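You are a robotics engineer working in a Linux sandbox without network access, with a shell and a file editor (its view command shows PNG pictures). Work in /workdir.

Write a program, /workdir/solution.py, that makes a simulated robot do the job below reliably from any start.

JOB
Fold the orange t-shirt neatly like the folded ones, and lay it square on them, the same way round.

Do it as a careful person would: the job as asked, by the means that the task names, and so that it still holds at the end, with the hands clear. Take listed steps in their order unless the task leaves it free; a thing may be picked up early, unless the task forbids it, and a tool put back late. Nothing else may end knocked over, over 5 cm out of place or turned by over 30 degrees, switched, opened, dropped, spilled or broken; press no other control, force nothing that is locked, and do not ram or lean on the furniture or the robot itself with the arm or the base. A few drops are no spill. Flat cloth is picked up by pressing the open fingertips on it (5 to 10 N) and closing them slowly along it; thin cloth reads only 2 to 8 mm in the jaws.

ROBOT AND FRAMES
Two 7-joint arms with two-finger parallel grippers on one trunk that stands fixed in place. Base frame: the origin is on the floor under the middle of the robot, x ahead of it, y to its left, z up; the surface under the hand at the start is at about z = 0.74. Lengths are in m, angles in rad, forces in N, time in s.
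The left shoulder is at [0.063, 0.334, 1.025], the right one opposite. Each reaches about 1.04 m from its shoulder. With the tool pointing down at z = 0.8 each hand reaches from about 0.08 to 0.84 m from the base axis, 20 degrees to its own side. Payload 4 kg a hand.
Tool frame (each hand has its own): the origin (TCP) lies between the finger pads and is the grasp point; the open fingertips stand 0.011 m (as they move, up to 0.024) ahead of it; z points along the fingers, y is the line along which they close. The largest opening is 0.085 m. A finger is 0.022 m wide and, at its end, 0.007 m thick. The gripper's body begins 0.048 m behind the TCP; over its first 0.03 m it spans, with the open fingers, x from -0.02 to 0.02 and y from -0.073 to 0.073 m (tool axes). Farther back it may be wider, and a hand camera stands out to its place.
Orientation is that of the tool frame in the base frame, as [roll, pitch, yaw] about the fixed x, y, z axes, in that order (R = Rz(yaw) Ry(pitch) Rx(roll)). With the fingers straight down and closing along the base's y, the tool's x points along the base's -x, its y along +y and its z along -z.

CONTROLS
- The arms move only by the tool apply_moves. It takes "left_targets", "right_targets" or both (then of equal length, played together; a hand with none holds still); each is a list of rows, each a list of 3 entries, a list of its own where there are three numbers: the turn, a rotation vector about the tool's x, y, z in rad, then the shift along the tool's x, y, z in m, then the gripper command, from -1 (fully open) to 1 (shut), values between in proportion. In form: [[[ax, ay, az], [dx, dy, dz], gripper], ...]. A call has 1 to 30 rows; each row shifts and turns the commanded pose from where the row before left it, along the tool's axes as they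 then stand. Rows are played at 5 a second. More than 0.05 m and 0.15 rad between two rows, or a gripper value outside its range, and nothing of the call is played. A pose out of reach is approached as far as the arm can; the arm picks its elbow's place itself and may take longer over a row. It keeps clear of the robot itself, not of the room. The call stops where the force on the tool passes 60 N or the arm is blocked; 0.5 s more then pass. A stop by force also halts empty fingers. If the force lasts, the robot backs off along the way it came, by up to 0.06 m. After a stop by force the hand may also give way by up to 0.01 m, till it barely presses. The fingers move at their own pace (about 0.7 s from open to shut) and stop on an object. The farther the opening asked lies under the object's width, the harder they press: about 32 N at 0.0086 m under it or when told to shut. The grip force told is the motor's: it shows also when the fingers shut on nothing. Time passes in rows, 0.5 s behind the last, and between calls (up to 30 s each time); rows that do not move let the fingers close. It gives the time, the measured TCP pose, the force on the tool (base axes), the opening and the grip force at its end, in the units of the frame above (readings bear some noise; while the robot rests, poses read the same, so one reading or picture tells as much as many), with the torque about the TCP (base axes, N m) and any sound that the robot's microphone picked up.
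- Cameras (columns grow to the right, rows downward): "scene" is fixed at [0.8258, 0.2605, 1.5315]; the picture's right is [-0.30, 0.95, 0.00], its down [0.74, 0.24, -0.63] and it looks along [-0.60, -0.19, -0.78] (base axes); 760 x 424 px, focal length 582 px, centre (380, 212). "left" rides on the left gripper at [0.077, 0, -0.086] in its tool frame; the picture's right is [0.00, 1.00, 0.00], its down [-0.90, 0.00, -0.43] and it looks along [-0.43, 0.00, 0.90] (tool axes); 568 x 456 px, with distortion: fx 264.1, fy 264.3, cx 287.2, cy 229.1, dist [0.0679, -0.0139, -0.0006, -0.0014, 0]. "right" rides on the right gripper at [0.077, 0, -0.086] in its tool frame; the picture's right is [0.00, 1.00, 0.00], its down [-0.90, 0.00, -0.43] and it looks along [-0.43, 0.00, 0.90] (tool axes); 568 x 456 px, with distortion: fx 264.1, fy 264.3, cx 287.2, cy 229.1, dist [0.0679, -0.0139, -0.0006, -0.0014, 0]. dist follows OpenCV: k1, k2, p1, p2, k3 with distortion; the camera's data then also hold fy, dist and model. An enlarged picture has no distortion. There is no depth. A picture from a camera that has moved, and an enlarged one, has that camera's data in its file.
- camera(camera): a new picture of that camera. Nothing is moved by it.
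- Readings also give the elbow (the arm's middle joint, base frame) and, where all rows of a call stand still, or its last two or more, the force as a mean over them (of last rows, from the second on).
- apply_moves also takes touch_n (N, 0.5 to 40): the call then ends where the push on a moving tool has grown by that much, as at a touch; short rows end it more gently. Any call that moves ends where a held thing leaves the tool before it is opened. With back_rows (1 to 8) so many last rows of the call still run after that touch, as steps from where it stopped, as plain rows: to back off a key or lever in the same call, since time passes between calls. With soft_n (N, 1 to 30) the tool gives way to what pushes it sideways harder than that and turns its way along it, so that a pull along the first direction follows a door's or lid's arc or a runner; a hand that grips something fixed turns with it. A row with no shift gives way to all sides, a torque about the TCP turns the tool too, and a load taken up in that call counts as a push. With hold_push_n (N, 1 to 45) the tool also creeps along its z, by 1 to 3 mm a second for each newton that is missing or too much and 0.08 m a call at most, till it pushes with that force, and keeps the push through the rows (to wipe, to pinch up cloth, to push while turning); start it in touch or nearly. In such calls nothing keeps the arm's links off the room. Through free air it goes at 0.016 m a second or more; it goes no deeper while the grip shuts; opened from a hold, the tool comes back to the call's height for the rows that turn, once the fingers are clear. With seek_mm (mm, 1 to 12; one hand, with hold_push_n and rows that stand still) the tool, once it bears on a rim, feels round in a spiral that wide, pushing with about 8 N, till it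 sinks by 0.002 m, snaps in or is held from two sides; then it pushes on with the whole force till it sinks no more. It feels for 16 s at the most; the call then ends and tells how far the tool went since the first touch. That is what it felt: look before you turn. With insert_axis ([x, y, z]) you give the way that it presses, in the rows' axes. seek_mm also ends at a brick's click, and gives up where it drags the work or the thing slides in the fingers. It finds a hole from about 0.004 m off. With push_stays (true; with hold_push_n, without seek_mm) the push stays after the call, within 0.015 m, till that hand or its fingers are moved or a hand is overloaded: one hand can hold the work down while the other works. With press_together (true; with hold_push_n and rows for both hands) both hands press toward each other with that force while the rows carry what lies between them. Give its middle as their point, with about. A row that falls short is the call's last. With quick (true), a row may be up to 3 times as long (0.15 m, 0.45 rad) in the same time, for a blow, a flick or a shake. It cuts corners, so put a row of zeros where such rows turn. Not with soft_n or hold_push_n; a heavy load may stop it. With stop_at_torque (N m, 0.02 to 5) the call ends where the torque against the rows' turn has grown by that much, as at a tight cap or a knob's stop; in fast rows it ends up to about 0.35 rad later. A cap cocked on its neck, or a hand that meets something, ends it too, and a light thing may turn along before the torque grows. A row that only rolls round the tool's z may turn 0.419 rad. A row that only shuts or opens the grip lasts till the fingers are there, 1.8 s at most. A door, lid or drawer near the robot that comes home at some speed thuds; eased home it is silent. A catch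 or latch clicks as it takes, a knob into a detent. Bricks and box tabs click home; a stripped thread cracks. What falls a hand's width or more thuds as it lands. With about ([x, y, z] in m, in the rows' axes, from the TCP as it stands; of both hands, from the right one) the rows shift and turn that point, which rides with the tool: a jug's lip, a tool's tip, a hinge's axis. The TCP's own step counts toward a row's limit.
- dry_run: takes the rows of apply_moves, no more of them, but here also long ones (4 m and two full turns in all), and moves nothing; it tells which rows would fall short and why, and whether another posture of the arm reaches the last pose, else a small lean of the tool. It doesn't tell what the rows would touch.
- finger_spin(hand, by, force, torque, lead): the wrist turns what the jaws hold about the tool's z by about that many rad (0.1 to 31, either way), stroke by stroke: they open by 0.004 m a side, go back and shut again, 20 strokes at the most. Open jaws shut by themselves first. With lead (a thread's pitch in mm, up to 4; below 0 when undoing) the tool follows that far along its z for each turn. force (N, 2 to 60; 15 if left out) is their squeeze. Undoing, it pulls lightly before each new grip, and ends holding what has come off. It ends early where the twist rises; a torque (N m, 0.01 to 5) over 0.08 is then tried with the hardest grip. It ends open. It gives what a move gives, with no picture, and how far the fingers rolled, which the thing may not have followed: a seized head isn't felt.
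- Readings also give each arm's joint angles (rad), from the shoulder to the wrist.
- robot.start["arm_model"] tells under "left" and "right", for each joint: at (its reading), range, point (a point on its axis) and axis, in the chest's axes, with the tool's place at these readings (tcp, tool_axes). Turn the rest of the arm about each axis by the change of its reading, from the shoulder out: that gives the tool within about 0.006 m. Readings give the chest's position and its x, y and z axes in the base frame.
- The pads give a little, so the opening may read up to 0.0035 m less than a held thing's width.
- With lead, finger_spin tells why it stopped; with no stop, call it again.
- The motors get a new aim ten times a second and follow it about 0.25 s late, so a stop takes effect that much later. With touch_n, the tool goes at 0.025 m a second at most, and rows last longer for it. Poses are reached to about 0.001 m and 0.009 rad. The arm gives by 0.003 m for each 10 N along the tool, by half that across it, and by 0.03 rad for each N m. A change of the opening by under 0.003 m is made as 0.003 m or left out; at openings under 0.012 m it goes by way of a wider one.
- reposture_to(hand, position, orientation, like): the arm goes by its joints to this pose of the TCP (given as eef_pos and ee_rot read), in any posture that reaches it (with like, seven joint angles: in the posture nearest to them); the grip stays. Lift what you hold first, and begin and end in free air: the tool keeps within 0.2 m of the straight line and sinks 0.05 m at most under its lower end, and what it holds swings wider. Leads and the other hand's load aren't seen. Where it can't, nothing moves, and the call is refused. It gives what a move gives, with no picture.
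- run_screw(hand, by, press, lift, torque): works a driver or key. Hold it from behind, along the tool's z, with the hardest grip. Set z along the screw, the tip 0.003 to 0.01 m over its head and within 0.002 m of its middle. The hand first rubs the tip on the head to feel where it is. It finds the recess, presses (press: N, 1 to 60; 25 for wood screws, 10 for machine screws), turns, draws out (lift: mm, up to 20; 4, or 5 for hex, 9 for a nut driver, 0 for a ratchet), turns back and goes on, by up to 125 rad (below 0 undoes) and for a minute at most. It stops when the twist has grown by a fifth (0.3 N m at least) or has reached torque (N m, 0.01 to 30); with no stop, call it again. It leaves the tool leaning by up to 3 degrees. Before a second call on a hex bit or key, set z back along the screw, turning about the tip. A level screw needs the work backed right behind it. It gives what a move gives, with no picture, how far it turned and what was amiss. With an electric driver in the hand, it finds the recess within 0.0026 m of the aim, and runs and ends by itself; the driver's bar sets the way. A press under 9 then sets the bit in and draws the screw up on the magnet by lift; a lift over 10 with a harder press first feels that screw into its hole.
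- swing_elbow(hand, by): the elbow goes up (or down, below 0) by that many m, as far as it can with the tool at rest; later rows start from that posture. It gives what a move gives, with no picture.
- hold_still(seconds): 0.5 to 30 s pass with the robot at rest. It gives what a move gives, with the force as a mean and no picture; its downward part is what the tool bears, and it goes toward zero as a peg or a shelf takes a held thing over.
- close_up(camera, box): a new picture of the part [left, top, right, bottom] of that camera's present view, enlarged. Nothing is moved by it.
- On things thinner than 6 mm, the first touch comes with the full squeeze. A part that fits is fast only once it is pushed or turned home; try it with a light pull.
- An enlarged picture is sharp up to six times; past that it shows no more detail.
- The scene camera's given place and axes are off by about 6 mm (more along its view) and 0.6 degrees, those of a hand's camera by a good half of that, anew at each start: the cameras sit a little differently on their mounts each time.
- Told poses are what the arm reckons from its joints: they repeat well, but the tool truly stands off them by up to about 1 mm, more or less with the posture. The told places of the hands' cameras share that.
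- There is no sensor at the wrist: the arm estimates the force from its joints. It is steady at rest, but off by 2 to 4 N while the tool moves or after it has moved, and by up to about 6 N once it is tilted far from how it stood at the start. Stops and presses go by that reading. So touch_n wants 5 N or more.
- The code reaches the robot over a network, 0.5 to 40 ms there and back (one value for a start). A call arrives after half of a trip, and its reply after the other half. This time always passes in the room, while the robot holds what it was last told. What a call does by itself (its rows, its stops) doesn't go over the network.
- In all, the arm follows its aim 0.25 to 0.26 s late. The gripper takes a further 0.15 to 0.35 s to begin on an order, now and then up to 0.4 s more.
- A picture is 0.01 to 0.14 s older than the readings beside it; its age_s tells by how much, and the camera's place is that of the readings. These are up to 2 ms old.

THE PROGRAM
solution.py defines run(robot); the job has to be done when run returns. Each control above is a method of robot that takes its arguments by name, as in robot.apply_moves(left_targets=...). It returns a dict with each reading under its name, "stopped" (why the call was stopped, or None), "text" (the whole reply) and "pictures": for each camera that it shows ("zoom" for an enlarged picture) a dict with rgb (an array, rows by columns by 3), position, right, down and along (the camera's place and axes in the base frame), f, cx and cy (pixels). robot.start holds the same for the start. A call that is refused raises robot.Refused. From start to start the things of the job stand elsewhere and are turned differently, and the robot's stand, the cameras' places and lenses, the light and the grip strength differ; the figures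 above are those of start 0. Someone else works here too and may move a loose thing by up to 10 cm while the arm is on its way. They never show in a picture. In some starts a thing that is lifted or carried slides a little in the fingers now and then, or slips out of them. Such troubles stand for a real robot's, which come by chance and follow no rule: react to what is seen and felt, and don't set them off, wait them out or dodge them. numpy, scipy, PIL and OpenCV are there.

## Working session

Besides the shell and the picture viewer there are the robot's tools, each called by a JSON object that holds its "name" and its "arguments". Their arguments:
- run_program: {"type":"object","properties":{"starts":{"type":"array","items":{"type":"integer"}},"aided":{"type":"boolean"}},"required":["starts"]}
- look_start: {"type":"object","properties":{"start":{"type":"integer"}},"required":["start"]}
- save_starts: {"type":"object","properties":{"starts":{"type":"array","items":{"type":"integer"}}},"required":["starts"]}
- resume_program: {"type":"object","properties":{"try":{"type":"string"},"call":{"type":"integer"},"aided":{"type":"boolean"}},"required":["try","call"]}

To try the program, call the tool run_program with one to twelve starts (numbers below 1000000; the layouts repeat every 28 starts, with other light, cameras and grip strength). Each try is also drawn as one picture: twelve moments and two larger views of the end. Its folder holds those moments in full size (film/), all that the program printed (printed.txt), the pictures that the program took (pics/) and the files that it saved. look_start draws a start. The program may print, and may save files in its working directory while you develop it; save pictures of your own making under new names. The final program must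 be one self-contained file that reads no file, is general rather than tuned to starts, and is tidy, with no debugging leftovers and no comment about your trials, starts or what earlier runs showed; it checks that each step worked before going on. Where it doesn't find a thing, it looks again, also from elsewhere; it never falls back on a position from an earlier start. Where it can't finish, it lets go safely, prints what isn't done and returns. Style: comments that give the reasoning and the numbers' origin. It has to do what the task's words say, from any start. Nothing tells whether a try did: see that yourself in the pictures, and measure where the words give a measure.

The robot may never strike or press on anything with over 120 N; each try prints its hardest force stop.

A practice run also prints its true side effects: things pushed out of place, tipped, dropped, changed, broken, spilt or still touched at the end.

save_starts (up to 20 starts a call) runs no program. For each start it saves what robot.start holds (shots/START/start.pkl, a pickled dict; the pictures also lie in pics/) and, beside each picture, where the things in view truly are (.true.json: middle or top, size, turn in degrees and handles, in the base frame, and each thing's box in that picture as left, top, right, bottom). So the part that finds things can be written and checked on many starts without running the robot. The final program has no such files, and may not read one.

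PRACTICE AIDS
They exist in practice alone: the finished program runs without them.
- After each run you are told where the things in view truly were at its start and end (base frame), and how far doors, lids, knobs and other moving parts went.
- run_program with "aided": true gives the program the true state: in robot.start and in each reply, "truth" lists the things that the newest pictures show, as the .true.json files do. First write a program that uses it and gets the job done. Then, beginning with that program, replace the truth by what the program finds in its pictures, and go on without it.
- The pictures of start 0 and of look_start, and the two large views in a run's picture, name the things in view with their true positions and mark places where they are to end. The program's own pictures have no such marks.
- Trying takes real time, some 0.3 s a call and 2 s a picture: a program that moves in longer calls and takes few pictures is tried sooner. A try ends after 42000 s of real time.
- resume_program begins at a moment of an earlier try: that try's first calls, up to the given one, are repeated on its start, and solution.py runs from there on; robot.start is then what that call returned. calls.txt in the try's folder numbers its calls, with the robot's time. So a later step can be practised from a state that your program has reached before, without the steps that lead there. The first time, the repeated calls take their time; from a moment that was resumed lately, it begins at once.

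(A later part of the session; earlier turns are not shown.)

```bash
cd /workdir; cat dev/src/d_job.py
```

```text
# ---------------------------------------------------------------- the job

# The shirt as it lies flat, measured in pictures from above; a sleeve's tip stands out from the body.
SHIRT_LENGTH, SHIRT_WIDTH, SLEEVE = 0.68, 0.47, 0.07
# A pinch takes the more sheets, the wider and deeper it is: (opening, depth, least reading of the jaws).
# Each sheet adds 0.0014 to the reading, and a pinch doubles what it takes, so the doubled shirt needs most.
LIGHT_PINCH, FULL_PINCH = (0.04, 0.002, 0.0008), (0.07, 0.0035, 0.0054)
V = dict(over=0.0, taut=0.003, cut=0.0, up=0.0)


class Job:
    def __init__(self, robot):
        self.arms = Arms(robot)
        self.pile = self.corner = None                  # the pile, and the corner by which it is followed
        self.view = self.shirt = None                   # the last look and the shirt's mask in it
        self.near = self.far = None                     # x of the table's edges
        self.shirt_y = None                             # where to look for the shirt
        self.grasps, self.lifted = {}, False

    # ---- looking

    def scan(self, hand, y):
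        """Three overlapping pictures that cover the table's depth."""
        pictures = []
        for x in (0.62, 0.40, 0.90):
            self.arms.travel(hand, *view_pose(hand, (x, y)))
            pictures.append(self.arms.picture(hand))
        return pictures

    def park(self, hand, y):
        self.arms.travel(hand, *view_pose(hand, (0.58, SIDE[hand] * max(0.33, SIDE[hand] * y + 0.45))))

    def survey(self):
        """Find the table, the pile and the shirt. Of two orange things the squarer is the pile."""
        for left, right in ((0.3, -0.25), (0.5, -0.1), (0.15, -0.45)):
            self.park("right", left)
            pictures = self.scan("left", left) + self.scan("right", right)
            view = TopView(pictures)
            patches = sorted(view.patches()[:2], key=lambda mask: box_of(mask)[3])
            if len(patches) == 2 and all(view.cut_off(mask) < 0.02 for mask in patches):
                self.near, self.far = find_table(pictures, GRID[patches[0] | patches[1]])
                self.shirt_y = GRID[patches[0]][:, 1].mean()
                if self.look_at_pile(box_of(patches[1])[0]):
                    return
        raise Trouble("the shirt and the pile were not both found")

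    def pile_pictures(self, centre):
        """Two pictures 0.16 apart, the second nearer the shoulder, so that it is in reach too."""
        self.park("left", centre[1])
        outward = np.sign(centre[1] - SHOULDER["right"][1])
        position, turn = view_pose("right", centre + [0, 0.08 * outward])
        pictures = []
        for shift in (0.0, -0.16 * outward):
            self.arms.travel("right", position + [0, shift, 0], turn)
            pictures.append(self.arms.picture("right"))
        return pictures

    def look_at_pile(self, rough):
        """Measure the pile; where it isn't wholly in view, centre on what is and look again."""
        for _ in range(3):
            pictures = self.pile_pictures(rough.origin)
            pile = measure_pile(pictures, rough)
            corner = pile and near_right_corner(pictures, pile)
            if corner:
                self.pile, self.corner = pile, corner
                return True
            boxes = [box_of(mask)[0] for mask in TopView(pictures).patches()]
            near = [box for box in boxes if np.linalg.norm(box.origin - rough.origin) < 0.15]
            if not near:
                break
            rough = near[0]
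        return False

    def follow_pile(self):
        """Someone may have moved the pile. Its corner repeats within 3 mm and 1 degree."""
        for _ in range(2):
            pile, old = self.pile, self.corner
            new = near_right_corner(self.pile_pictures(pile.origin), pile)
            if not new or np.linalg.norm(new.origin - old.origin) < 0.008 and abs(new.heading - old.heading) < 2.5:
                return
            origin, heading = new.point(*old.local(pile.origin)), pile.heading + new.heading - old.heading
            self.pile, self.corner = Pile(origin, heading, pile.length, pile.width, pile.top), new

    def look(self):
        """Look at the shirt from above; from elsewhere if it lies to one side or doesn't show."""
        for shift in (0.0, 0.0, 0.3, -0.3):
            y = self.shirt_y + shift
            self.park("right", y)
            view = TopView(self.scan("left", y), pile=self.pile)
            if view.patches():
                self.view, self.shirt = view, view.patches()[0]
                self.shirt_y = GRID[self.shirt][:, 1].mean()
                if abs(self.shirt_y - y) < 0.15:
                    return
        raise Trouble("the shirt is not to be seen")

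    def side_edge(self, frame, side, start, end):
        """The shirt's left (1) or right (-1) edge between two distances behind a frame's origin,
        as (slope, offset) in that frame, or None where the pile or the table's edge hides it."""
        ahead = -np.arange(start, end, 0.01)
        ahead = ahead[frame.point(ahead, 0)[:, 0] > self.near + 0.03]
        return straight_line(ahead, side * self.view.edge(self.shirt, frame.point(ahead, 0), side * frame.left))

    def collar(self):
        """The collar's middle. Where a tip is turned over, the neckline makes no bay; the
        shoulders still slope away from it, so the middle of the farthest 0.025 serves."""
        collar = find_collar(self.shirt, 0)
        cloth = GRID[self.shirt]
        end = cloth[:, 0].max()
        if collar is None or collar[0] < end - 0.03:
            collar = np.array([end, cloth[cloth[:, 0] > end - 0.025, 1].mean()])
        return collar

    def lies_spread(self):
        """Whether the shirt is as wide as its body and covers half of what it covers when flat."""
        cloth = GRID[self.shirt]
        return np.ptp(cloth[:, 1]) > SHIRT_WIDTH and len(cloth) * CELL ** 2 > 0.5 * SHIRT_WIDTH * SHIRT_LENGTH

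    def flat_frame(self):
        """The frame at the collar of the shirt if it lies flat, collar away from the robot; or None."""
        collar = self.collar()
        frame = Frame(collar, 0)
        # Between 0.32 and 0.52 behind the collar the outline is the body's, clear of the sleeves.
        edges = {side: self.side_edge(frame, side, 0.32, 0.52) for side in (1, -1)}
        edges = {side: np.polyval(line, -0.42) for side, line in edges.items() if line}
        if not edges or len(edges) == 2 and edges[1] - edges[-1] < 0.85 * SHIRT_WIDTH:
            return None
        middle = np.mean([edge - side * SHIRT_WIDTH / 2 for side, edge in edges.items()])
        frame = Frame(collar, azimuth_of([0.42, -middle]))
        # Shoulders that lie flat end 0.03 behind the collar's tips at the fold lines.
        shoulders = self.view.edge(self.shirt, frame.point(0, np.array([-0.5, 0.5]) * self.pile.width), frame.ahead)
        return frame if abs(frame.heading) < 20 and not np.any(shoulders < -0.07) else None

    def doubled_frame(self):
        """The frame on the cross fold, behind the collar, and its distance from the collar;
        None unless the shirt lies doubled to the pile's length."""
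        frame, left = Frame(self.collar(), 0), np.arange(-0.15, 0.19, 0.01)
        fold = straight_line(left, self.view.edge(self.shirt, frame.point(0, left), -frame.ahead))
        if not fold:
            return None
        heading = np.degrees(np.arctan(fold[0]))
        length = fold[1] * np.cos(np.radians(heading))
        if abs(heading) > 15 or abs(length - self.pile.length) > 0.022:
            return None
        return Frame(frame.origin - length * direction(heading), heading), length

    def lies_as_seen(self):
        """Whether the outline round both pinches, now seen from close by, is where it was.
        The view from so low differs in up to a fifth of the cells where cloth is heaped."""
        for hand, grasp in self.grasps.items():
            view = TopView([self.arms.picture(hand)], pile=self.pile)
            window = view.seen & self.view.seen & (np.linalg.norm(GRID - grasp.xy, axis=-1) < 0.11)
            window &= GRID[..., 0] > self.near
            if np.count_nonzero(window & (view.orange != self.shirt)) > 0.2 * np.count_nonzero(window):
                return False
        return True

    # ---- pinching, carrying, letting go

    def take(self, plan, pinch):
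        """Pinch the shirt with both hands where `plan` says, in its order. If the shirt was moved
        while they were on their way, look and plan anew."""
        self.grasps, confirmed = plan(), False
        for looks_left in (2, 1, 0):
            if max(grasp.excess for grasp in self.grasps.values()) > 0.02:
                raise Trouble("the shirt lies out of reach")
            if next(iter(self.grasps)) == "right":
                self.park("left", self.shirt_y)
            for hand, grasp in self.grasps.items():
                hover = hover_pose(hand, grasp.xy, TABLE + 0.2, grasp.turn, self.other_arm(hand))
                self.arms.travel(hand, *hover, opening=pinch[0])
                self.arms.go({hand: grasp.pose(0.09)})
            if confirmed or not looks_left or self.lies_as_seen():
                break
            self.rise(0.1)
            self.look()
            earlier, self.grasps = self.grasps, plan()
            confirmed = all(np.linalg.norm(earlier[hand].xy - self.grasps[hand].xy) < 0.015 for hand in HANDS)
        self.pinch(*pinch)

    def other_arm(self, hand):
        other = HANDS[hand == "left"]
        return arm_points(other, *self.arms.aim[other][:2])

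    def pinch(self, opening, depth, least):
        """Press the fingertips on the cloth, close them along it and lift by 0.03; a hand that has
        too little lets go and tries wider and deeper. The last rows down are short, to touch gently.
        A path that ends 2 to 4 mm under the table's top presses with 4 to 10 N, as the arm gives.
        Rows that only close would each wait for the fingers, so they also sway by half a mm."""
        hands = HANDS

        def at(height, width, shift=0.0):
            return {hand: (*self.grasps[hand].pose(height, shift), width) for hand in hands}
        for tries_left in (2, 1, 0):
            rows = round(opening / 0.013)
            closing = [at(-depth, opening * max(0, 1 - row / rows), 0.0005 * (-1) ** row) for row in range(1, rows + 5)]
            self.arms.go(*(at(height, opening) for height in (0.05, 0.016, 0.008, 0.003, -depth)),
                         *closing, at(0.015, 0), at(0.03, 0))
            hands = [hand for hand in HANDS if self.arms.reading[hand + "_gripper_width"] < least]
            if not hands:
                return
            if tries_left:
                opening, depth = min(opening + 0.007, FULL_OPENING), depth + 0.0007
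                self.arms.go(at(0.01, 0), *(at(height, opening) for height in (0.01, 0.03, 0.05, 0.05)))
        raise Trouble(f"the {hands[0]} hand cannot pinch the cloth")

    def carry(self, *stops, step=Arms.ROW_SHIFT):
        self.lifted = True
        self.arms.go(*stops, step=step)
        for hand in HANDS:
            if not self.arms.holds(hand):
                raise Trouble(f"the cloth slipped from the {hand} hand")

    def abreast(self, frame, half, z, turns):
        """The stop with the hands `half` to either side of a frame's origin, and clear of the pile.
        `turns` holds their orientations for a frame that faces along x."""
        stop, other = {}, None
        for hand in HANDS:
            xy = frame.point(0, SIDE[hand] * half)
            height = max(z, self.pile.top + 0.02) if self.pile.covers(xy, 0.02) else z
            floor = self.pile.top if self.pile.covers(xy, 0.15) else TABLE
            stop[hand] = carry_pose(hand, xy, height, spin(frame.heading) @ turns[hand], floor, other)
            other = arm_points(hand, *stop[hand])
        return stop

    def farthest(self, frame, ahead, half, z, turns):
        """The largest distance along a frame, up to `ahead`, at which both hands reach abreast."""
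        for ahead in ahead - np.arange(0, 0.5, 0.01):
            stop = self.abreast(Frame(frame.point(ahead, 0), frame.heading), half, z, turns)
            if all(np.linalg.norm(arm_joints(hand, *stop[hand])[2] - SHOULDER[hand]) <= EASY_SPAN for hand in HANDS):
                break
        return ahead

    def let_go(self, outward):
        """Open a little and leave sideways over the cloth's edge, so that the finger that is
        inside the fold doesn't lift it."""
        start = {hand: self.arms.aim[hand] for hand in HANDS}
        self.arms.go(*({hand: (position + [*(out * outward), up], turn, 0.035) for hand, (position, turn, _) in start.items()}
                       for out, up in ((0, 0.001), (0.001, 0.002), (0.002, 0.003), (0.015, 0.005), (0.025, 0.015), (0.03, 0.035))))
        self.rise(0.08)

    def put_down(self, lead):
        """After trouble. A shirt in the air is laid beside the pile, drawn out along `lead`, the way
        in which its held part belongs, so that it keeps its print up and its collar away."""
        tips = {hand: position + TIP_AHEAD * turn[:, 2] for hand, (position, turn, _) in self.arms.aim.items()}
        if self.lifted:
            middle, place = (tips["left"] + tips["right"]) / 2, np.array([self.near + 0.3, self.lane(0.31)])
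            self.shirt_y = place[1]
            self.arms.go(*({hand: carry_pose(hand, (tips[hand] - middle)[:2] + place + along * lead, z, tool(grasp.yaw))
                            for hand, grasp in self.grasps.items()}
                           for along, z in ((-0.15, max(middle[2], TABLE + 0.3)), (0.15, TABLE + 0.06))))
        if min(opening for _, _, opening in self.arms.aim.values()) < FULL_OPENING:
            self.let_go(lead)

    def rise(self, height):
        """Lift both hands. Where they stand in line, the near one has reached in under the other
        arm, and withdraws toward its own side."""
        stop, other = {}, None
        in_line = abs(self.arms.aim["left"][0][1] - self.arms.aim["right"][0][1]) < 0.15
        for hand in self.grasps:
            position, turn, _ = self.arms.aim[hand]
            tip = position + TIP_AHEAD * turn[:, 2]
            aside = 0.22 * SIDE[hand] if in_line and stop else 0.0
            stop[hand] = hover_pose(hand, tip[:2] + [0, aside], tip[2] + height, turn, other)
            other = arm_points(hand, *stop[hand])
        self.arms.go(stop)

    # ---- the steps

    def lane(self, clearance, least=0.0):
        """The y of a line along x that lies `clearance` left of the pile, and not right of `least`."""
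        return max(least, self.pile.corners()[:, 1].max() + clearance)

    def in_reach(self, hand):
        """The part of the shirt that a hand reaches when it leans by 45 degrees at most."""
        return self.shirt & (np.linalg.norm(GRID - SHOULDER[hand][:2], axis=-1) < 0.94)

    def spread(self):
        """Hang the shirt by its outermost tips and lay it down away from the robot, hem first."""
        def plan():
            # 0.024 inside the outline, both fingers stand on cloth.
            return {hand: Grasp(hand, outermost(self.in_reach(hand), direction(90 * SIDE[hand]), 0.024), 90 * SIDE[hand])
                    for hand in HANDS}
        self.take(plan, LIGHT_PINCH)
        turns = {hand: tool(self.grasps[hand].yaw) for hand in HANDS}
        line = Frame((0, self.lane(0.31, 0.05)), 0)
        start = self.near + 0.10

        def at(x, height, half=0.26):
            # The sleeve ends are 0.57 apart, less what the pinches gather.
            x = self.farthest(line, min(x, self.far - 0.12), half, TABLE + height, turns)
            return self.abreast(Frame(line.point(x, 0), 0), half, TABLE + height, turns)
        # From the sleeves the hem hangs 0.54 lower. Leading by more than the hands sink drags it flat.
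        self.carry(at(start + 0.15, 0.29, 0.24), at(start + 0.03, 0.58), at(start, 0.55), at(start + 0.05, 0.48),
                   at(start + 0.30, 0.36), at(start + 0.50, 0.10), at(start + 0.52, 0.05))
        self.let_go(line.ahead)
        self.shirt_y = line.origin[1]

    def lay_flat(self):
        """Hang the shirt by its hem corners, swing the collar out and draw the hem back over the table."""
        def plan():
            corners = {hand: outermost(self.shirt, direction(135 * SIDE[hand]), 0.0) for hand in HANDS}
            hem = Frame((0, 0), np.clip(azimuth_of(corners["left"] - corners["right"]) - 90, -30, 30))
            # The fingers close along the hem: 0.016 keeps their width on cloth, 0.012 more their opening.
            return {hand: Grasp(hand, outermost(self.shirt, direction(hem.heading + 135 * SIDE[hand]), 0.016)
                                - SIDE[hand] * 0.012 * hem.left, hem.heading) for hand in HANDS}
        self.take(plan, LIGHT_PINCH)
        hem = self.grasps["left"].xy - self.grasps["right"].xy
        # A corner may lie turned under, so the hem is not pulled wider than it lay.
        half = np.clip(np.linalg.norm(hem), SHIRT_WIDTH - 0.12, SHIRT_WIDTH - 0.055) / 2
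        turns = {hand: tool(self.grasps[hand].yaw - np.clip(azimuth_of(hem) - 90, -30, 30)) for hand in HANDS}
        line = Frame((0, self.lane(0.28)), 0)

        def at(x, height):
            return self.abreast(Frame(line.point(x, 0), 0), half, TABLE + height, turns)
        # The collar is to land so far out that the hem stays on the table after a last drag of
        # 0.06. What the reach lacks, a swing makes up: the collar goes on by about 0.35 s times
        # the speed at which the hands stop.
        hang, drag = SHIRT_LENGTH + 0.025, 0.06
        landing = self.near + SHIRT_LENGTH + drag
        turning = self.farthest(line, min(landing - 0.05, self.far - 0.11), half, TABLE + hang, turns)
        step = np.clip((landing - 0.12 - turning) / 0.35 * 0.2, Arms.ROW_SHIFT, 0.09)
        landing = min(landing, turning + 0.35 * step / 0.2)
        self.carry(at(min(GRID[self.shirt][:, 0].min() + 0.1, turning - 0.3), 0.3), at(turning - 0.3, hang))
        self.carry(at(turning, hang), at(turning, hang), at(turning - 0.04, hang - 0.17), step=step)
        # At these distances from the collar the hanging part is taut enough to leave no pleat.
        # The hands stay 0.22 from the robot's middle; what is slack then falls over the table's edge.
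        self.carry(*(at(max(landing - back, 0.22), height)
                     for back, height in ((0.46, 0.33), (drag + 0.57, 0.2), (drag + 0.66, 0.025))))
        self.let_go(-line.ahead)
        self.shirt_y = line.origin[1]

    def double(self):
        """Lift the shirt at the cross fold and lay it down again with its lower half underneath."""
        def plan():
            frame = self.flat_frame()
            if not frame:
                raise Trouble("the shirt does not lie flat")
            fold = Frame(frame.point(-self.pile.length - V["cut"], 0), frame.heading)
            points, grasps = fold.point(np.linspace(-0.025, 0.025, 6), 0), {}
            for hand in HANDS:
                way = SIDE[hand] * fold.left
                edges = self.view.edge(self.shirt, points, way)
                edge = np.nanmedian(edges) if np.isfinite(edges).any() else SHIRT_WIDTH / 2 - 0.02
                grasps[hand] = Grasp(hand, fold.origin + (edge - 0.018) * way, azimuth_of(way))
            return grasps
        self.take(plan, LIGHT_PINCH)
        left, right = (self.grasps[hand].xy for hand in HANDS)
        fold, half = Frame((left + right) / 2, azimuth_of(left - right) - 90), np.linalg.norm(left - right) / 2 + 0.002
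        turns = {hand: tool(self.grasps[hand].yaw - fold.heading) for hand in HANDS}
        # Beside the pile if both hands reach the left fold line there; else partly on it.
        line = Frame((0, min(self.lane(0.26, -0.05), self.lane(0.13, 0.13))), 0)
        hang, end = TABLE + self.pile.length + 0.06, self.near + 0.08
        start = self.farthest(line, end + 0.40, half, hang, turns)
        lift = [self.abreast(Frame(fold.point(ahead, 0), fold.heading), half, z, turns) for ahead, z in ((0.01, TABLE + 0.1), (0.04, hang - 0.05))]
        self.carry(*lift, *(self.abreast(Frame(line.point(start - before, 0), 0), half, hang, turns) for before in (0.03, 0.01, 0, 0)))
        self.carry(*(self.abreast(Frame(line.point(min(start, end + before), 0), 0), half, TABLE + height, turns)
                     for before, height in ((0.38, 0.37), (0.31, 0.28), (0.23, 0.2), (0.06, 0.06), (0, 0.02))))
        self.let_go(-line.ahead)
        self.shirt_y = line.origin[1]

    def path_onto_pile(self, grasps, line, length):
        """Three legs that take the left fold line over the pile, down to its right edge and back to
        its left. Cloth that touches stays where it is while the hands go sideways as fast as they
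        sink; so the shirt comes in hanging free, and both later legs run at 45 degrees."""
        pile = self.pile
        goal = Frame(pile.point(-length / 2, -pile.width / 2), pile.heading)
        # From the fingertips to the right fold: the pile's width, less the part gathered in the jaws.
        body = pile.width - 0.003 + V["up"]
        sleeve = (SHIRT_WIDTH - pile.width) / 2 + SLEEVE
        clear, over = pile.top + body + sleeve + 0.01, V["over"]
        legs = ([(line, -0.04, TABLE + 0.13), (line, -0.15, clear - 0.1), (goal, 0.3, clear), (goal, sleeve + 0.03 - over, clear),
                 (goal, sleeve + 0.01 - over, clear), (goal, sleeve - over, clear)],
                [(goal, left - over, pile.top + body + up) for left, up in ((sleeve - 0.01, sleeve - 0.01), (0.08, 0.08), (0.01, 0.01), (0, -0.02))],
                [(goal, left, pile.top + height) for left, height in (
                    (0.02, body - 0.035), (0.11, body - 0.115), (0.18, body - 0.195), (pile.width - 0.025, 0.022))])

        def stop_at(x, y, z, heading, leaning):
            stop, other = {}, None
            for (hand, grasp), taut in zip(grasps.items(), (V["taut"], -V["taut"])):
                xy = Frame((x, y), heading).point(line.local(grasp.xy)[0] + taut, 0)
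                turn = tool(grasp.yaw + heading - line.heading, leaning * grasp.lean)
                stop[hand] = carry_pose(hand, xy, z, turn, pile.top, other)
                other = arm_points(hand, *stop[hand])
            return stop
        # The hands straighten up on their way to the pile, where the arms have more room.
        # A hand's lean must suit every place on the way, so the stops lie 0.08 apart at most.
        last, path = None, []
        for leg in legs:
            path.append([])
            for frame, left, z in leg:
                station = np.array([*frame.point(0, left), z, frame.heading, frame is line])
                last = station if last is None else last
                count = int(np.linalg.norm((station - last)[:3]) / 0.08) + 1
                path[-1] += [stop_at(*between) for between in np.linspace(last, station, count + 1)[1:]]
                last = station
        return path

    def fold_onto_pile(self):
        """Hang the doubled shirt by its left fold line and lay it on the pile in a zigzag.
        The hands stand in line; of the two ways to do so, the easier one is taken."""
        legs = None

        def plan():
            nonlocal legs
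            doubled = self.doubled_frame()
            if not doubled:
                raise Trouble("the shirt does not lie doubled")
            frame, length = doubled
            line = Frame(frame.point(0, self.pile.width / 2 + 0.003), frame.heading)
            # The far pinch must take the lower half too, which ends at the hem.
            shoulder = self.view.edge(self.shirt, line.origin[None], line.ahead)[0]
            far_end = np.nanmin([shoulder, SHIRT_LENGTH - length - 0.006])
            options = []
            for far, near in (HANDS[::-1], HANDS):
                grasps = {far: Grasp(far, line.point(far_end - 0.03, 0), line.heading)}
                above = arm_points(far, *grasps[far].pose(0.06))
                grasps[near] = Grasp(near, line.point(0.022, 0), line.heading, other=above)
                path = self.path_onto_pile(grasps, line, length)
                excess = max(max(strain(far, *stop[far]), strain(near, *stop[near], arm_points(far, *stop[far])))
                             for leg in path for stop in leg)
                options.append((excess + sum(grasp.cost for grasp in grasps.values()), grasps, path))
                LOG('   option', far, round(excess, 3), [(round(g.excess, 3), round(g.yaw), g.lean) for g in grasps.values()], round(length, 3), round(frame.heading, 1), round(shoulder, 3))
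            _, grasps, legs = min(options, key=lambda option: option[0])
            return grasps
        self.take(plan, FULL_PINCH)
        self.carry(*legs[0])
        for leg in legs[1:]:
            self.carry(*leg, step=0.03)
        self.let_go(self.pile.left)

    # ---- the order of the steps, with their checks

    def check_packet(self):
        """Seen from above, shirt and pile must make one rectangle of the pile's size, with a collar at
        its far end; and 0.025 inside the pile's edges the cloth must now be a shirt's thickness higher."""
        pile, pictures = self.pile, self.pile_pictures(self.pile.origin)
        packet = measure_pile(pictures, pile)
        if not packet or np.abs(np.subtract(pile.local(packet.corners()), pile.local(pile.corners()))).max() > 0.025:
            raise Trouble("the shirt lies on the pile, but stands out over its edges")
        inner = pile.width / 2 - 0.025
        if min(height_of(pictures, pile, (-0.14, 0.1), left) for left in ((-inner, 0.024 - inner), (inner - 0.024, inner))) < pile.top + 0.01:
            raise Trouble("the shirt lies on the pile, but does not cover it")

    def do(self):
        """Before each step, look whether the last one left the shirt as this one needs it. If not, or
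        if the shirt was dropped, the round begins anew with spreading; four rounds are allowed for."""
        steps = ((self.spread, lambda: True, direction(0)), (self.lay_flat, self.lies_spread, direction(180)),
                 (self.double, self.flat_frame, direction(180)), (self.fold_onto_pile, self.doubled_frame, direction(90)))
        self.survey()
        done, failed = 0, None
        for count in range(4 * len(steps)):
            if count:
                self.follow_pile()
            self.look()
            if not steps[done][1]():
                print(f"The shirt is not ready for {steps[done][0].__name__}; beginning anew.")
                done = 0
            step, _, lead = steps[done]
            self.lifted = False
            try:
                step()
                done, failed = done + 1, None
            except Trouble as trouble:
                print(f"In {step.__name__}: {trouble}.")
                self.put_down(lead)
                # A shirt that wasn't lifted lies as it did, and the step gets a second try.
                done, failed = 0 if self.lifted or failed == step else done, step
            if done == len(steps):
                return self.check_packet()
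        raise Trouble("the shirt is not folded and not on the pile")

    def give_up(self):
        """Open both hands where they are, and lift them clear if they are low."""
        try:
            for height in (0.0, 0.0, 0.0, 0.1):
                self.arms.go({hand: (position + UP * height * (position[2] < TABLE + 0.2), turn, FULL_OPENING)
                              for hand, (position, turn, _) in self.arms.aim.items()})
        except (Trouble, self.arms.robot.Refused) as trouble:
            print(f"The hands could not be lifted clear: {trouble}.")


def run(robot):
    job = Job(robot)
    try:
        job.do()
        print("The shirt lies folded on the pile.")
    except (Trouble, robot.Refused) as trouble:
        print(f"Not done: {trouble}.")
        job.give_up()
```

```bash
cd /workdir; cat dev/build.sh dev/hooks.py dev/devrun.py dev/var.py dev/res.py; ls runs | tail -30
```

```text
#!/bin/bash
cd /workdir; cat dev/src/[a-z]_*.py > dev/final.py; cat dev/final.py dev/hooks.py dev/devrun.py ${1:-dev/var.py} > solution.py


# ================= development hooks =================
import time as _time, pickle as _pickle
_T0 = _time.time()
def LOG(*a):
    with open('log.txt', 'a') as f: print(*a, file=f)
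class Logged:
    def __init__(self, robot):
        self._r = robot; self.start = robot.start; self.Refused = robot.Refused; self.n = 0; self.lastT = None
    def __getattr__(self, name):
        fn = getattr(self._r, name)
        def call(**kw):
            self.n += 1
            try: r = fn(**kw)
            except self.Refused as e:
                LOG('REFUSED', name, str(e)[:200]); raise
            if name in ('camera', 'close_up'): LOG(f'#{self.n} {name} {kw["camera"]}'); return r
            extra = [l[:200] for l in r["text"].split("\n") if not l.startswith(("time:", "left_", "right_", "chest")) and "joints allow" not in l]
            n = len(kw.get('left_targets') or kw.get('right_targets') or [])
            LOG(f"#{self.n} [{_time.time()-_T0:5.0f}s] t={r['time']} {name[:5]}{n}", *[f"{h[0]} {np.round(r[h+'_eef_pos'],3).tolist()} w={r[h+'_gripper_width']} F={np.round(r[h+'_ft_force'],1).tolist()}" for h in HANDS], extra or '')
            LOG('       J', *[np.round(r[h+'_joint angles'],2).tolist() for h in HANDS])
            for t in r.get('truth', []) or []:
                if isinstance(t, dict) and t['name'] == 'orange t-shirt':
                    s = str({k: v for k, v in t.items() if k not in ('name', 'box')})
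                    if s != self.lastT: LOG('       T', s)
                    self.lastT = s
            return r
        return call
IDS = {0: [0.8258, 0.2605, 1.5315], 1: [0.6479, 0.6174, 1.2846], 2: [0.9334, -0.0858, 1.3889], 3: [0.8486, -0.0703, 1.4157], 4: [0.8846, 0.1993, 1.3932], 5: [0.8543, 0.3874, 1.3026], 6: [0.9449, -0.1682, 1.3278], 7: [0.9678, -0.1361, 1.3455], 8: [0.8452, 0.3076, 1.4359], 9: [0.1201, -0.3737, 1.4048], 10: [0.7722, -0.2762, 1.435], 11: [0.6558, -0.3373, 1.3404], 12: [0.8667, -0.2659, 1.3509], 13: [0.7577, 0.3821, 1.4451], 14: [0.8978, -0.1532, 1.3711], 15: [0.8518, 0.0021, 1.5064], 16: [0.7939, 0.2441, 1.4439], 17: [0.8714, 0.2983, 1.3339], 18: [0.7764, -0.2526, 1.5277], 19: [0.1356, 0.799, 1.4776], 20: [0.0984, 0.2656, 1.5024], 21: [0.846, 0.1335, 1.3803], 22: [0.8311, 0.3033, 1.3656], 23: [0.8742, 0.1007, 1.3895], 24: [0.7723, 0.1186, 1.5125], 25: [0.9667, -0.1523, 1.3084], 26: [0.8919, 0.1399, 1.4427], 27: [0.9261, 0.2455, 1.4113]}
def variant(robot):
    p = np.array(robot.start['pictures']['scene']['position'])
    return min(IDS, key=lambda k: np.linalg.norm(p - IDS[k]))
def _wrap(name):
    fn = getattr(Job, name)
    def w(self, *a, **k):
        global STEP
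        if name in ('spread', 'lay_flat', 'double', 'fold_onto_pile'): STEP = name
        LOG('>>', name); r = fn(self, *a, **k)
        if name in ('look_at_pile', 'follow_pile'): LOG('   pile', r, np.round(self.pile.origin, 3), round(self.pile.heading, 1), np.round([self.pile.length, self.pile.width, self.pile.top], 3), 'table', self.near, self.far)
        if name == 'lies_as_seen': LOG('   seen', r)
        if name == 'take': LOG('   grasps', {h: (np.round(g.xy, 3).tolist(), round(g.yaw), round(float(np.degrees(np.arccos(min(1, -g.turn[2, 2]))))), round(g.excess, 3)) for h, g in self.grasps.items()})
        if name == 'carry' and STEP in ('fold_onto_pile', 'double'):
            for c in (('scene', 'left', 'right') if STEP != 'double' else ('scene',)): self.arms.robot.camera(camera=c)
        return r
    w.__name__ = name; setattr(Job, name, w)
STEP = None
for _n in ('look_at_pile', 'follow_pile', 'check_packet', 'put_down', 'lies_as_seen', 'take', 'spread', 'lay_flat', 'double', 'fold_onto_pile', 'look', 'carry'): _wrap(_n)
_run = run
def run(robot):
    r = Logged(robot)
    setup(r)
    try: _run(r)
    except Trouble as e: print('TROUBLE', e); LOG('TROUBLE', e)
def setup(robot):
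    v = variant(robot)
    if v in (0, 7, 25, 4): V['over'] = 0.02
    if v in (13, 25, 20, 19): V['taut'] = 0.008
    LOG('variant', v, V['over'], V['taut'])
# res.py TRY 'extra python' 'body' : var.py for a resume at the strip
import sys,re
d='/workdir/runs/'+sys.argv[1]
L=open(d+'/log.txt').read().split('\n')
l=[x for x in L if x.startswith('   pile')][-1]
v=[float(x) for x in re.findall(r'-?\d+\.?\d*(?:e-?\d+)?',l)]
y=float(sys.argv[2])
open('/workdir/dev/var.py','w').write(f'''
{sys.argv[3]}
def setup(robot): pass
def _run(robot):
    job = Job(robot)
    job.pile = Pile({v[:2]}, {v[2]}, {v[3]}, {v[4]}, {v[5]}); job.near, job.far, job.shirt_y = {v[6]}, {v[7]}, {y}
    LOG({l!r}); LOG('variant', {sys.argv[3]!r})
    {sys.argv[4]}
''')
020_start8
020_start9
021_start26
022_start26
023_start26
024_start26
025_start0
025_start11
025_start13
025_start14
025_start15
025_start18
025_start20
025_start24
025_start25
025_start26
025_start4
025_start7
026_start0
026_start11
026_start13
026_start14
026_start15
026_start19
026_start20
026_start23
026_start25
026_start4
026_start7
026_start9
```

```bash
cd /workdir; cat dev/mock2.py dev/mockall.sh; cat dev/fin.py dev/stages.py dev/one.py dev/trace.py dev/hm.py
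```

```text
"""Kinematics and drawn pictures: catches exceptions, unreachable rows and arms too near each other."""
import sys, os, pickle, json, glob, importlib.util, time
sys.path.insert(0, '/workdir/dev')
import numpy as np, cv2
from scipy.spatial.transform import Rotation as Rot
from base import Kin, HANDS, LAY
from mock import Mock
HALF = [(0, .0685), (-.025, .10), (-.034, .143), (-.075, .235), (-.2, .29), (-.28, .27), (-.28, .237), (-.687, .22)]
def shirt(lo=-1, hi=1):
    p = [(-.02, 0), (-.015, .04)] + HALF
    p = np.array(p + [(a, -b) for a, b in p[::-1]]); p[:, 1] = p[:, 1].clip(lo, hi); return p
def place(p, o, a):
    c, s = np.cos(np.radians(a)), np.sin(np.radians(a)); return np.asarray(p) @ np.array([[c, s], [-s, c]]) + o
class M(Mock):
    def __init__(self, s):
        super().__init__(s); L = LAY[int(s) % 28]; self.k = 0; self.held = False; self.gap = (9,)
        self.xe = min((0.22, 0.27, 0.32, 0.37), key=lambda x: abs(L['c'][0] - 0.255 - x)); self.xe = min(self.xe, L['c'][0] - 0.24)
        q = shirt(-.138, .138); q[:, 0] = q[:, 0].clip(-.356, 1) + .178; self.pile = place(q, L['p'], L['yaw'] + 90)
        self.cloth = place([(.17, .07), (.15, 0), (.17, -.07), (.14, -.19), (.07, -.2), (.06, -.11), (-.23, -.04), (-.15, .1), (-.07, .1), (-.07, .18), (.12, .15)], L['c'], 0)
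        rng = np.random.default_rng(0); self.tex = cv2.GaussianBlur(rng.normal(1, .5, (700, 1000)).astype(np.float32), (0, 0), 2)
    def apply_moves(self, left_targets=None, right_targets=None, **kw):
        n = len(left_targets or right_targets)
        for i in range(n):
            if i == 0: P = {h: self.K[h].fk(self.q[h])[:2] for h in HANDS}; worst = {}
            for h, rows in zip(HANDS, (left_targets, right_targets)):
                if not rows: continue
                a, d, g = rows[i]; p, R = P[h]
                assert np.linalg.norm(d) <= (0.15 if kw.get('quick') else 0.05) and np.linalg.norm(a) <= 0.15 and -1 <= g <= 1 and n <= 30
                P[h] = p + R @ d, R @ Rot.from_rotvec(a).as_matrix()
                self.q[h], e = self.K[h].ik(*P[h], self.q[h], margin=0.0, iters=25)
                if e > max(0.003, worst.get(h, (0,))[0]): worst[h] = (round(e, 3), i, np.round(P[h][0], 3), np.round(self.q[h], 2))
                self.w[h] = max(0.006, (1 - g) / 2 * 0.085)
            pts = []
            for h in HANDS:
                p, R, _, pt = self.K[h].fk(self.q[h]); c = np.array([pt[1], pt[3], pt[5], p - 0.15 * R[:, 2]]); pts.append(np.linspace(c[:-1], c[1:], 10).reshape(-1, 3))
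            self.gap = min(self.gap, (round(np.linalg.norm(pts[0][:, None] - pts[1], axis=2).min(), 3), self.n + 1))
            shut = self.w["left"] < 0.007
            if self.held and not shut: self.release(P)
            self.held = shut
        for h in worst: print('  SHORT call', self.n + 1, 'phase', self.k, h, *worst[h])
        self.t += 0.2 * n + 0.5
        return self.reply()
    def release(self, P):
        self.k += 1; l, r = (P[h][0] + 0.02 * P[h][1][:, 2] for h in HANDS); m = (l + r)[:2] / 2
        if self.k == 1: self.cloth = place([(0, .225), (0, -.225), (.5, -.28), (.5, .28)], (self.xe + .1, m[1]), 2)
        if self.k == 2: self.o = m + (0.667, 0); self.cloth = place(shirt(), self.o, 0)
        if self.k == 3: q = shirt(); q[:, 0] = q[:, 0].clip(-.356, 1); self.cloth = place(q, m + (0.34, 0), 0)
        if self.k == 4: self.cloth = self.pile
        print('   release', self.k, np.round(l, 3), np.round(r, 3), 't', round(self.t)) if os.environ.get('V') else 0
    def camera(self, camera):
        r = self.reply(); base = self.start['pictures'][camera]
        if camera == 'scene': r['pictures'] = {camera: base}; return r
        p, R = self.K[camera].fk(self.q[camera])[:2]
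        pic = dict(dist=np.zeros(5), f=264.0, cx=284.0, cy=228.0, position=p + R @ [.077, 0, -.086], right=R[:, 1], down=R @ [-.9026, 0, -.4305], along=R @ [-.4305, 0, .9026])
        u, v = np.meshgrid(np.arange(568) + .5, np.arange(456) + .5)
        ray = ((u - 284) / 264)[..., None] * pic['right'] + ((v - 228) / 264)[..., None] * pic['down'] + pic['along']
        def look(z, img):
            h = pic['position'] + ray * ((z - pic['position'][2]) / np.minimum(ray[..., 2:], -1e-3))
            return cv2.remap(img, ((h[..., 1] + 1) / .002).astype(np.float32), (h[..., 0] / .002).astype(np.float32), cv2.INTER_LINEAR)
        def poly(q): m = np.zeros((700, 1000), np.float32); cv2.fillPoly(m, [np.round(np.c_[(q[:, 1] + 1), q[:, 0]] / .002).astype(np.int32)], 1); return m
        tab = poly(np.array([(self.xe, -1), (self.xe + .815, -1), (self.xe + .815, 1), (self.xe, 1)]))
        im = 60 + look(.74, tab)[..., None] * np.array([105, 90, 70.]); o = np.array([220, 115, 55.])
        a = look(.742, poly(self.cloth) * tab)[..., None]; im = im * (1 - a) + a * o
        a = look(.772, poly(self.pile))[..., None]; im = im * (1 - a) + a * o * look(.772, self.tex)[..., None]
        pic['rgb'] = im.clip(0, 255).astype(np.uint8); r['pictures'] = {camera: pic}; return r
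if __name__ == '__main__':
    os.makedirs('/tmp/mock', exist_ok=True); os.chdir('/tmp/mock')
    spec = importlib.util.spec_from_file_location('sol', '/workdir/solution.py'); m = importlib.util.module_from_spec(spec); spec.loader.exec_module(m)
    for s in sys.argv[1:]:
        open('log.txt', 'w'); r = M(s); t = time.time(); m.run(r); print('start', s, 'time', round(r.t), 'calls', r.n, 'releases', r.k, 'gap', r.gap, 'cpu', round(time.time() - t))
#!/bin/bash
cd /workdir/dev
run(){ for s in "$@"; do mkdir -p /tmp/m$s; sed "s#/tmp/mock#/tmp/m$s#g" mock2.py > /tmp/m$s/m.py; echo "$(python /tmp/m$s/m.py $s 2>&1 | grep -v 'does not cover' | grep -v 'call 37' | sed 's/np.float64//g' | cut -c1-150 | tr '\n' ' ') $(grep option /tmp/m$s/log.txt | sed 's/np.float64//g; s/\].*//' | cut -c10-60 | tr '\n' ' ')"; done; }
(run $(seq 0 13) > /tmp/a.txt &  run $(seq 14 27) > /tmp/b.txt; wait); cat /tmp/a.txt /tmp/b.txt
# fin.py RUN [starts]: the packet from above, with the true pile outline
import sys,re
exec(open('/workdir/dev/t1.py').read())
def truth_pile(s):
    for t in true(s%28):
        if t['name'].startswith('folded'): return t
def pile_from_log(d):
    ls=[l for l in open(d+'/log.txt') if l.startswith('   pile')]
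    v=[float(x) for x in re.findall(r'-?\d+\.?\d*',ls[-1])]
    return Pile(v[:2],v[2],*v[3:6])
def fine(ps,fr,z,res=0.001,ha=0.25,hl=0.21):
    a,l=np.meshgrid(np.arange(ha,-ha,-res),np.arange(hl,-hl,-res),indexing='ij'); P=fr.point(a,l)
    fin=np.zeros(a.shape); im=np.zeros((*a.shape,3),np.uint8)
    for p in ps:
        u,v,f=project(p,P,z); m=f>fin; im[m]=cv2.remap(p['rgb'],u,v,cv2.INTER_CUBIC)[m]; fin[m]=f[m]
    def px(q):
        aa,ll=fr.local(q); return np.round(np.c_[(hl-ll)/res,(ha-aa)/res]).astype(np.int32)
    return im,px
if __name__=='__main__':
    out=[]
    ds=sorted(glob.glob(f'/workdir/runs/{sys.argv[1]}_start*'),key=lambda d:int(d.split('start')[1]))
    for d in ds:
        s=int(d.split('start')[1])
        if len(sys.argv)>2 and str(s) not in sys.argv[2:]: continue
        if re.search('TROUBLE|Traceback|is not folded',open(d+'/printed.txt').read()): continue
        ps=pics(os.path.basename(d)); r=[p for k,p in ps.items() if 'right' in k]
        pile=pile_from_log(d)
        im,px=fine(r[-2:],pile,0.79)
        im=np.clip(im*(200/np.percentile(im[...,0],80)),0,255).astype(np.uint8)
        cv2.polylines(im,[px(pile.corners())],True,(0,255,255),1)
        out.append(label(im,str(s)+' '+' '.join(open(d+'/log.txt').readline().split()[2:8] if 'variant' in open(d+'/log.txt').readline() else [])))
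    save('p.jpg',tile(out,4))
# stages.py RUN k [starts]: top view at the k-th look of each run (k may be a list a,b,c)
import sys,re
exec(open('/workdir/dev/t1.py').read())
def looks(d):
    """lists of pictures for each '>> look'"""
    fs=sorted(glob.glob(d+'/pics/*.png')); fs=[f for f in fs if '/000_' not in f]
    out=[];cur=None;i=0
    for l in open(d+'/log.txt'):
        if l.startswith('>> '): 
            cur=[] ; out.append((l.split()[1],cur))
        elif re.match(r'#\d+ camera',l):
            if cur is not None and i<len(fs): cur.append(fs[i])
            i+=1
    return out
if __name__=='__main__':
    out=[]
    ds=sorted(glob.glob(f'/workdir/runs/{sys.argv[1]}_start*'),key=lambda d:int(d.split('start')[1]))
    ks=[int(k) for k in sys.argv[2].split(',')]
    for d in ds:
        s=int(d.split('start')[1])
        if len(sys.argv)>3 and str(s) not in sys.argv[3:]: continue
        L=[c for n,c in looks(d) if n=='look']
        for k in ks:
            if k>=len(L): continue
            ps=[load(f) for f in L[k] if 'left' in f][-3:]
            im=colour(ps); y=ps[0]['position'][1]
            im=np.clip(im*(200/np.percentile(im[...,0][im[...,0]>0],92)),0,255).astype(np.uint8)
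            out.append(label(crop(im,0.15,1.13,y-0.36,y+0.36),f'{s} look{k}'))
    save('p.jpg',tile(out,int(os.environ.get('C',6)),int(os.environ.get('H',400))))
# one.py RUN_start : fold pictures of a try + final packet
import sys
exec(open('/workdir/dev/fin.py').read().split("if __name__")[0])
out=[]
for name in sys.argv[1:]:
    ps=pics(name); ks=list(ps); r=[p for k,p in ps.items() if 'right' in k]
    pile=pile_from_log('/workdir/runs/'+name)
    im,px=fine(r[-2:],pile,0.79)
    im=np.clip(im*(200/np.percentile(im[...,0],80)),0,255).astype(np.uint8)
    cv2.polylines(im,[px(pile.corners())],True,(0,255,255),1)
    out+=[label(ps[k]['rgb'],k) for k in ks[-8:-2]]+[label(im,name), label(ps[ks[-1]]['rgb'],ks[-1])]
save('p.jpg',tile(out,4,380))
# trace.py RUN [starts]: hands and cloth corners in the last step, in the pile's frame (ahead, left of right edge, height over 0.779)
import sys,re,ast
exec(open('/workdir/dev/fin.py').read().split("if __name__")[0])
for d in sorted(glob.glob(f'/workdir/runs/{sys.argv[1]}_start*'),key=lambda d:int(d.split('start')[1])):
    s=d.split('start')[1]
    if len(sys.argv)>2 and s not in sys.argv[2:]: continue
    T=open(d+'/log.txt').read()
    if '>> fold_onto_pile' not in T or 'option' not in T: continue
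    pile=pile_from_log(d); print('==',s,np.round(pile.origin,3),round(pile.heading,1),pile.length,pile.width,pile.top)
    def f(p):
        a,l=pile.local(np.array(p[:2])); return f'({a*1000:4.0f},{(l+pile.width/2)*1000:4.0f},{(p[2]-0.779)*1000:4.0f})'
    L=T[T.rindex('>> fold_onto_pile'):]; L=L[L.index('>> carry'):].split('\n'); hands=''
    for l in L:
        m=re.match(r'(#\d+).* l (\[.*?\]).* r (\[.*?\])',l)
        if m: hands=m[1]+' L'+f(eval(m[2]))+' R'+f(eval(m[3]))
        if l.startswith('       T'):
            t=ast.literal_eval(l.strip()[2:]); print(hands,'hemL',f(t['own_corners'][0]),'hemR',f(t['own_corners'][1]),'slR',f(t['own_corners'][2]),'slL',f(t['own_corners'][3]),'neck',f(t['neck']))
# hm.py RUN [starts]: height map of the packet from the two last pictures
import sys,re
exec(open('/workdir/dev/fin.py').read().split("if __name__")[0])
out=[]
for d in sorted(glob.glob(f'/workdir/runs/{sys.argv[1]}_start*'),key=lambda d:int(d.split('start')[1])):
    s=d.split('start')[1]
    if len(sys.argv)>2 and s not in sys.argv[2:]: continue
    if re.search('TROUBLE|Traceback|is not folded',open(d+'/printed.txt').read()): continue
    pile=pile_from_log(d); r=[p for k,p in pics(os.path.basename(d)).items() if 'right' in k][-2:]
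    a,l=np.meshgrid(np.arange(.22,-.22,-.002),np.arange(.18,-.18,-.002),indexing='ij'); P=pile.point(a,l)
    ims=[np.log(p['rgb'].astype(np.float32).mean(-1)+4) for p in r]; zs=np.arange(0.735,0.86,0.001); S=[]
    G=lambda x,s:cv2.GaussianBlur(x,(0,0),s)
    for z in zs:
        v=[cv2.remap(i,*project(p,P,z)[:2],cv2.INTER_LINEAR) for p,i in zip(r,ims)]
        v=[G(x,0.7)-G(x,3) for x in v]; v=[x/np.sqrt(G(x*x,3)+1e-6) for x in v]
        S.append(G(v[0]*v[1],5))
    H=zs[np.argmax(S,0)]
    im=cv2.applyColorMap(np.clip((H-0.735)/0.11*255,0,255).astype(np.uint8),cv2.COLORMAP_TURBO)[...,::-1]
    im=cv2.resize(im,None,fx=2,fy=2,interpolation=cv2.INTER_NEAREST)
    aa,ll=pile.local(pile.corners()); cv2.polylines(im,[np.round(np.c_[(.18-ll)/.001,(.22-aa)/.001]).astype(np.int32)],True,(255,255,255),1)
    out.append(label(np.ascontiguousarray(im),s))
save('p.jpg',tile(out,5))
```

```bash
cd /workdir; python dev/fin.py 026; cat runs/026_start0/printed.txt; cat runs/026_start7/printed.txt; ls runs/026_start7
```

```text
The shirt lies folded on the pile.
The shirt lies folded on the pile.
calls.txt
film
film.png
log.txt
pics
printed.txt
solution.py
```

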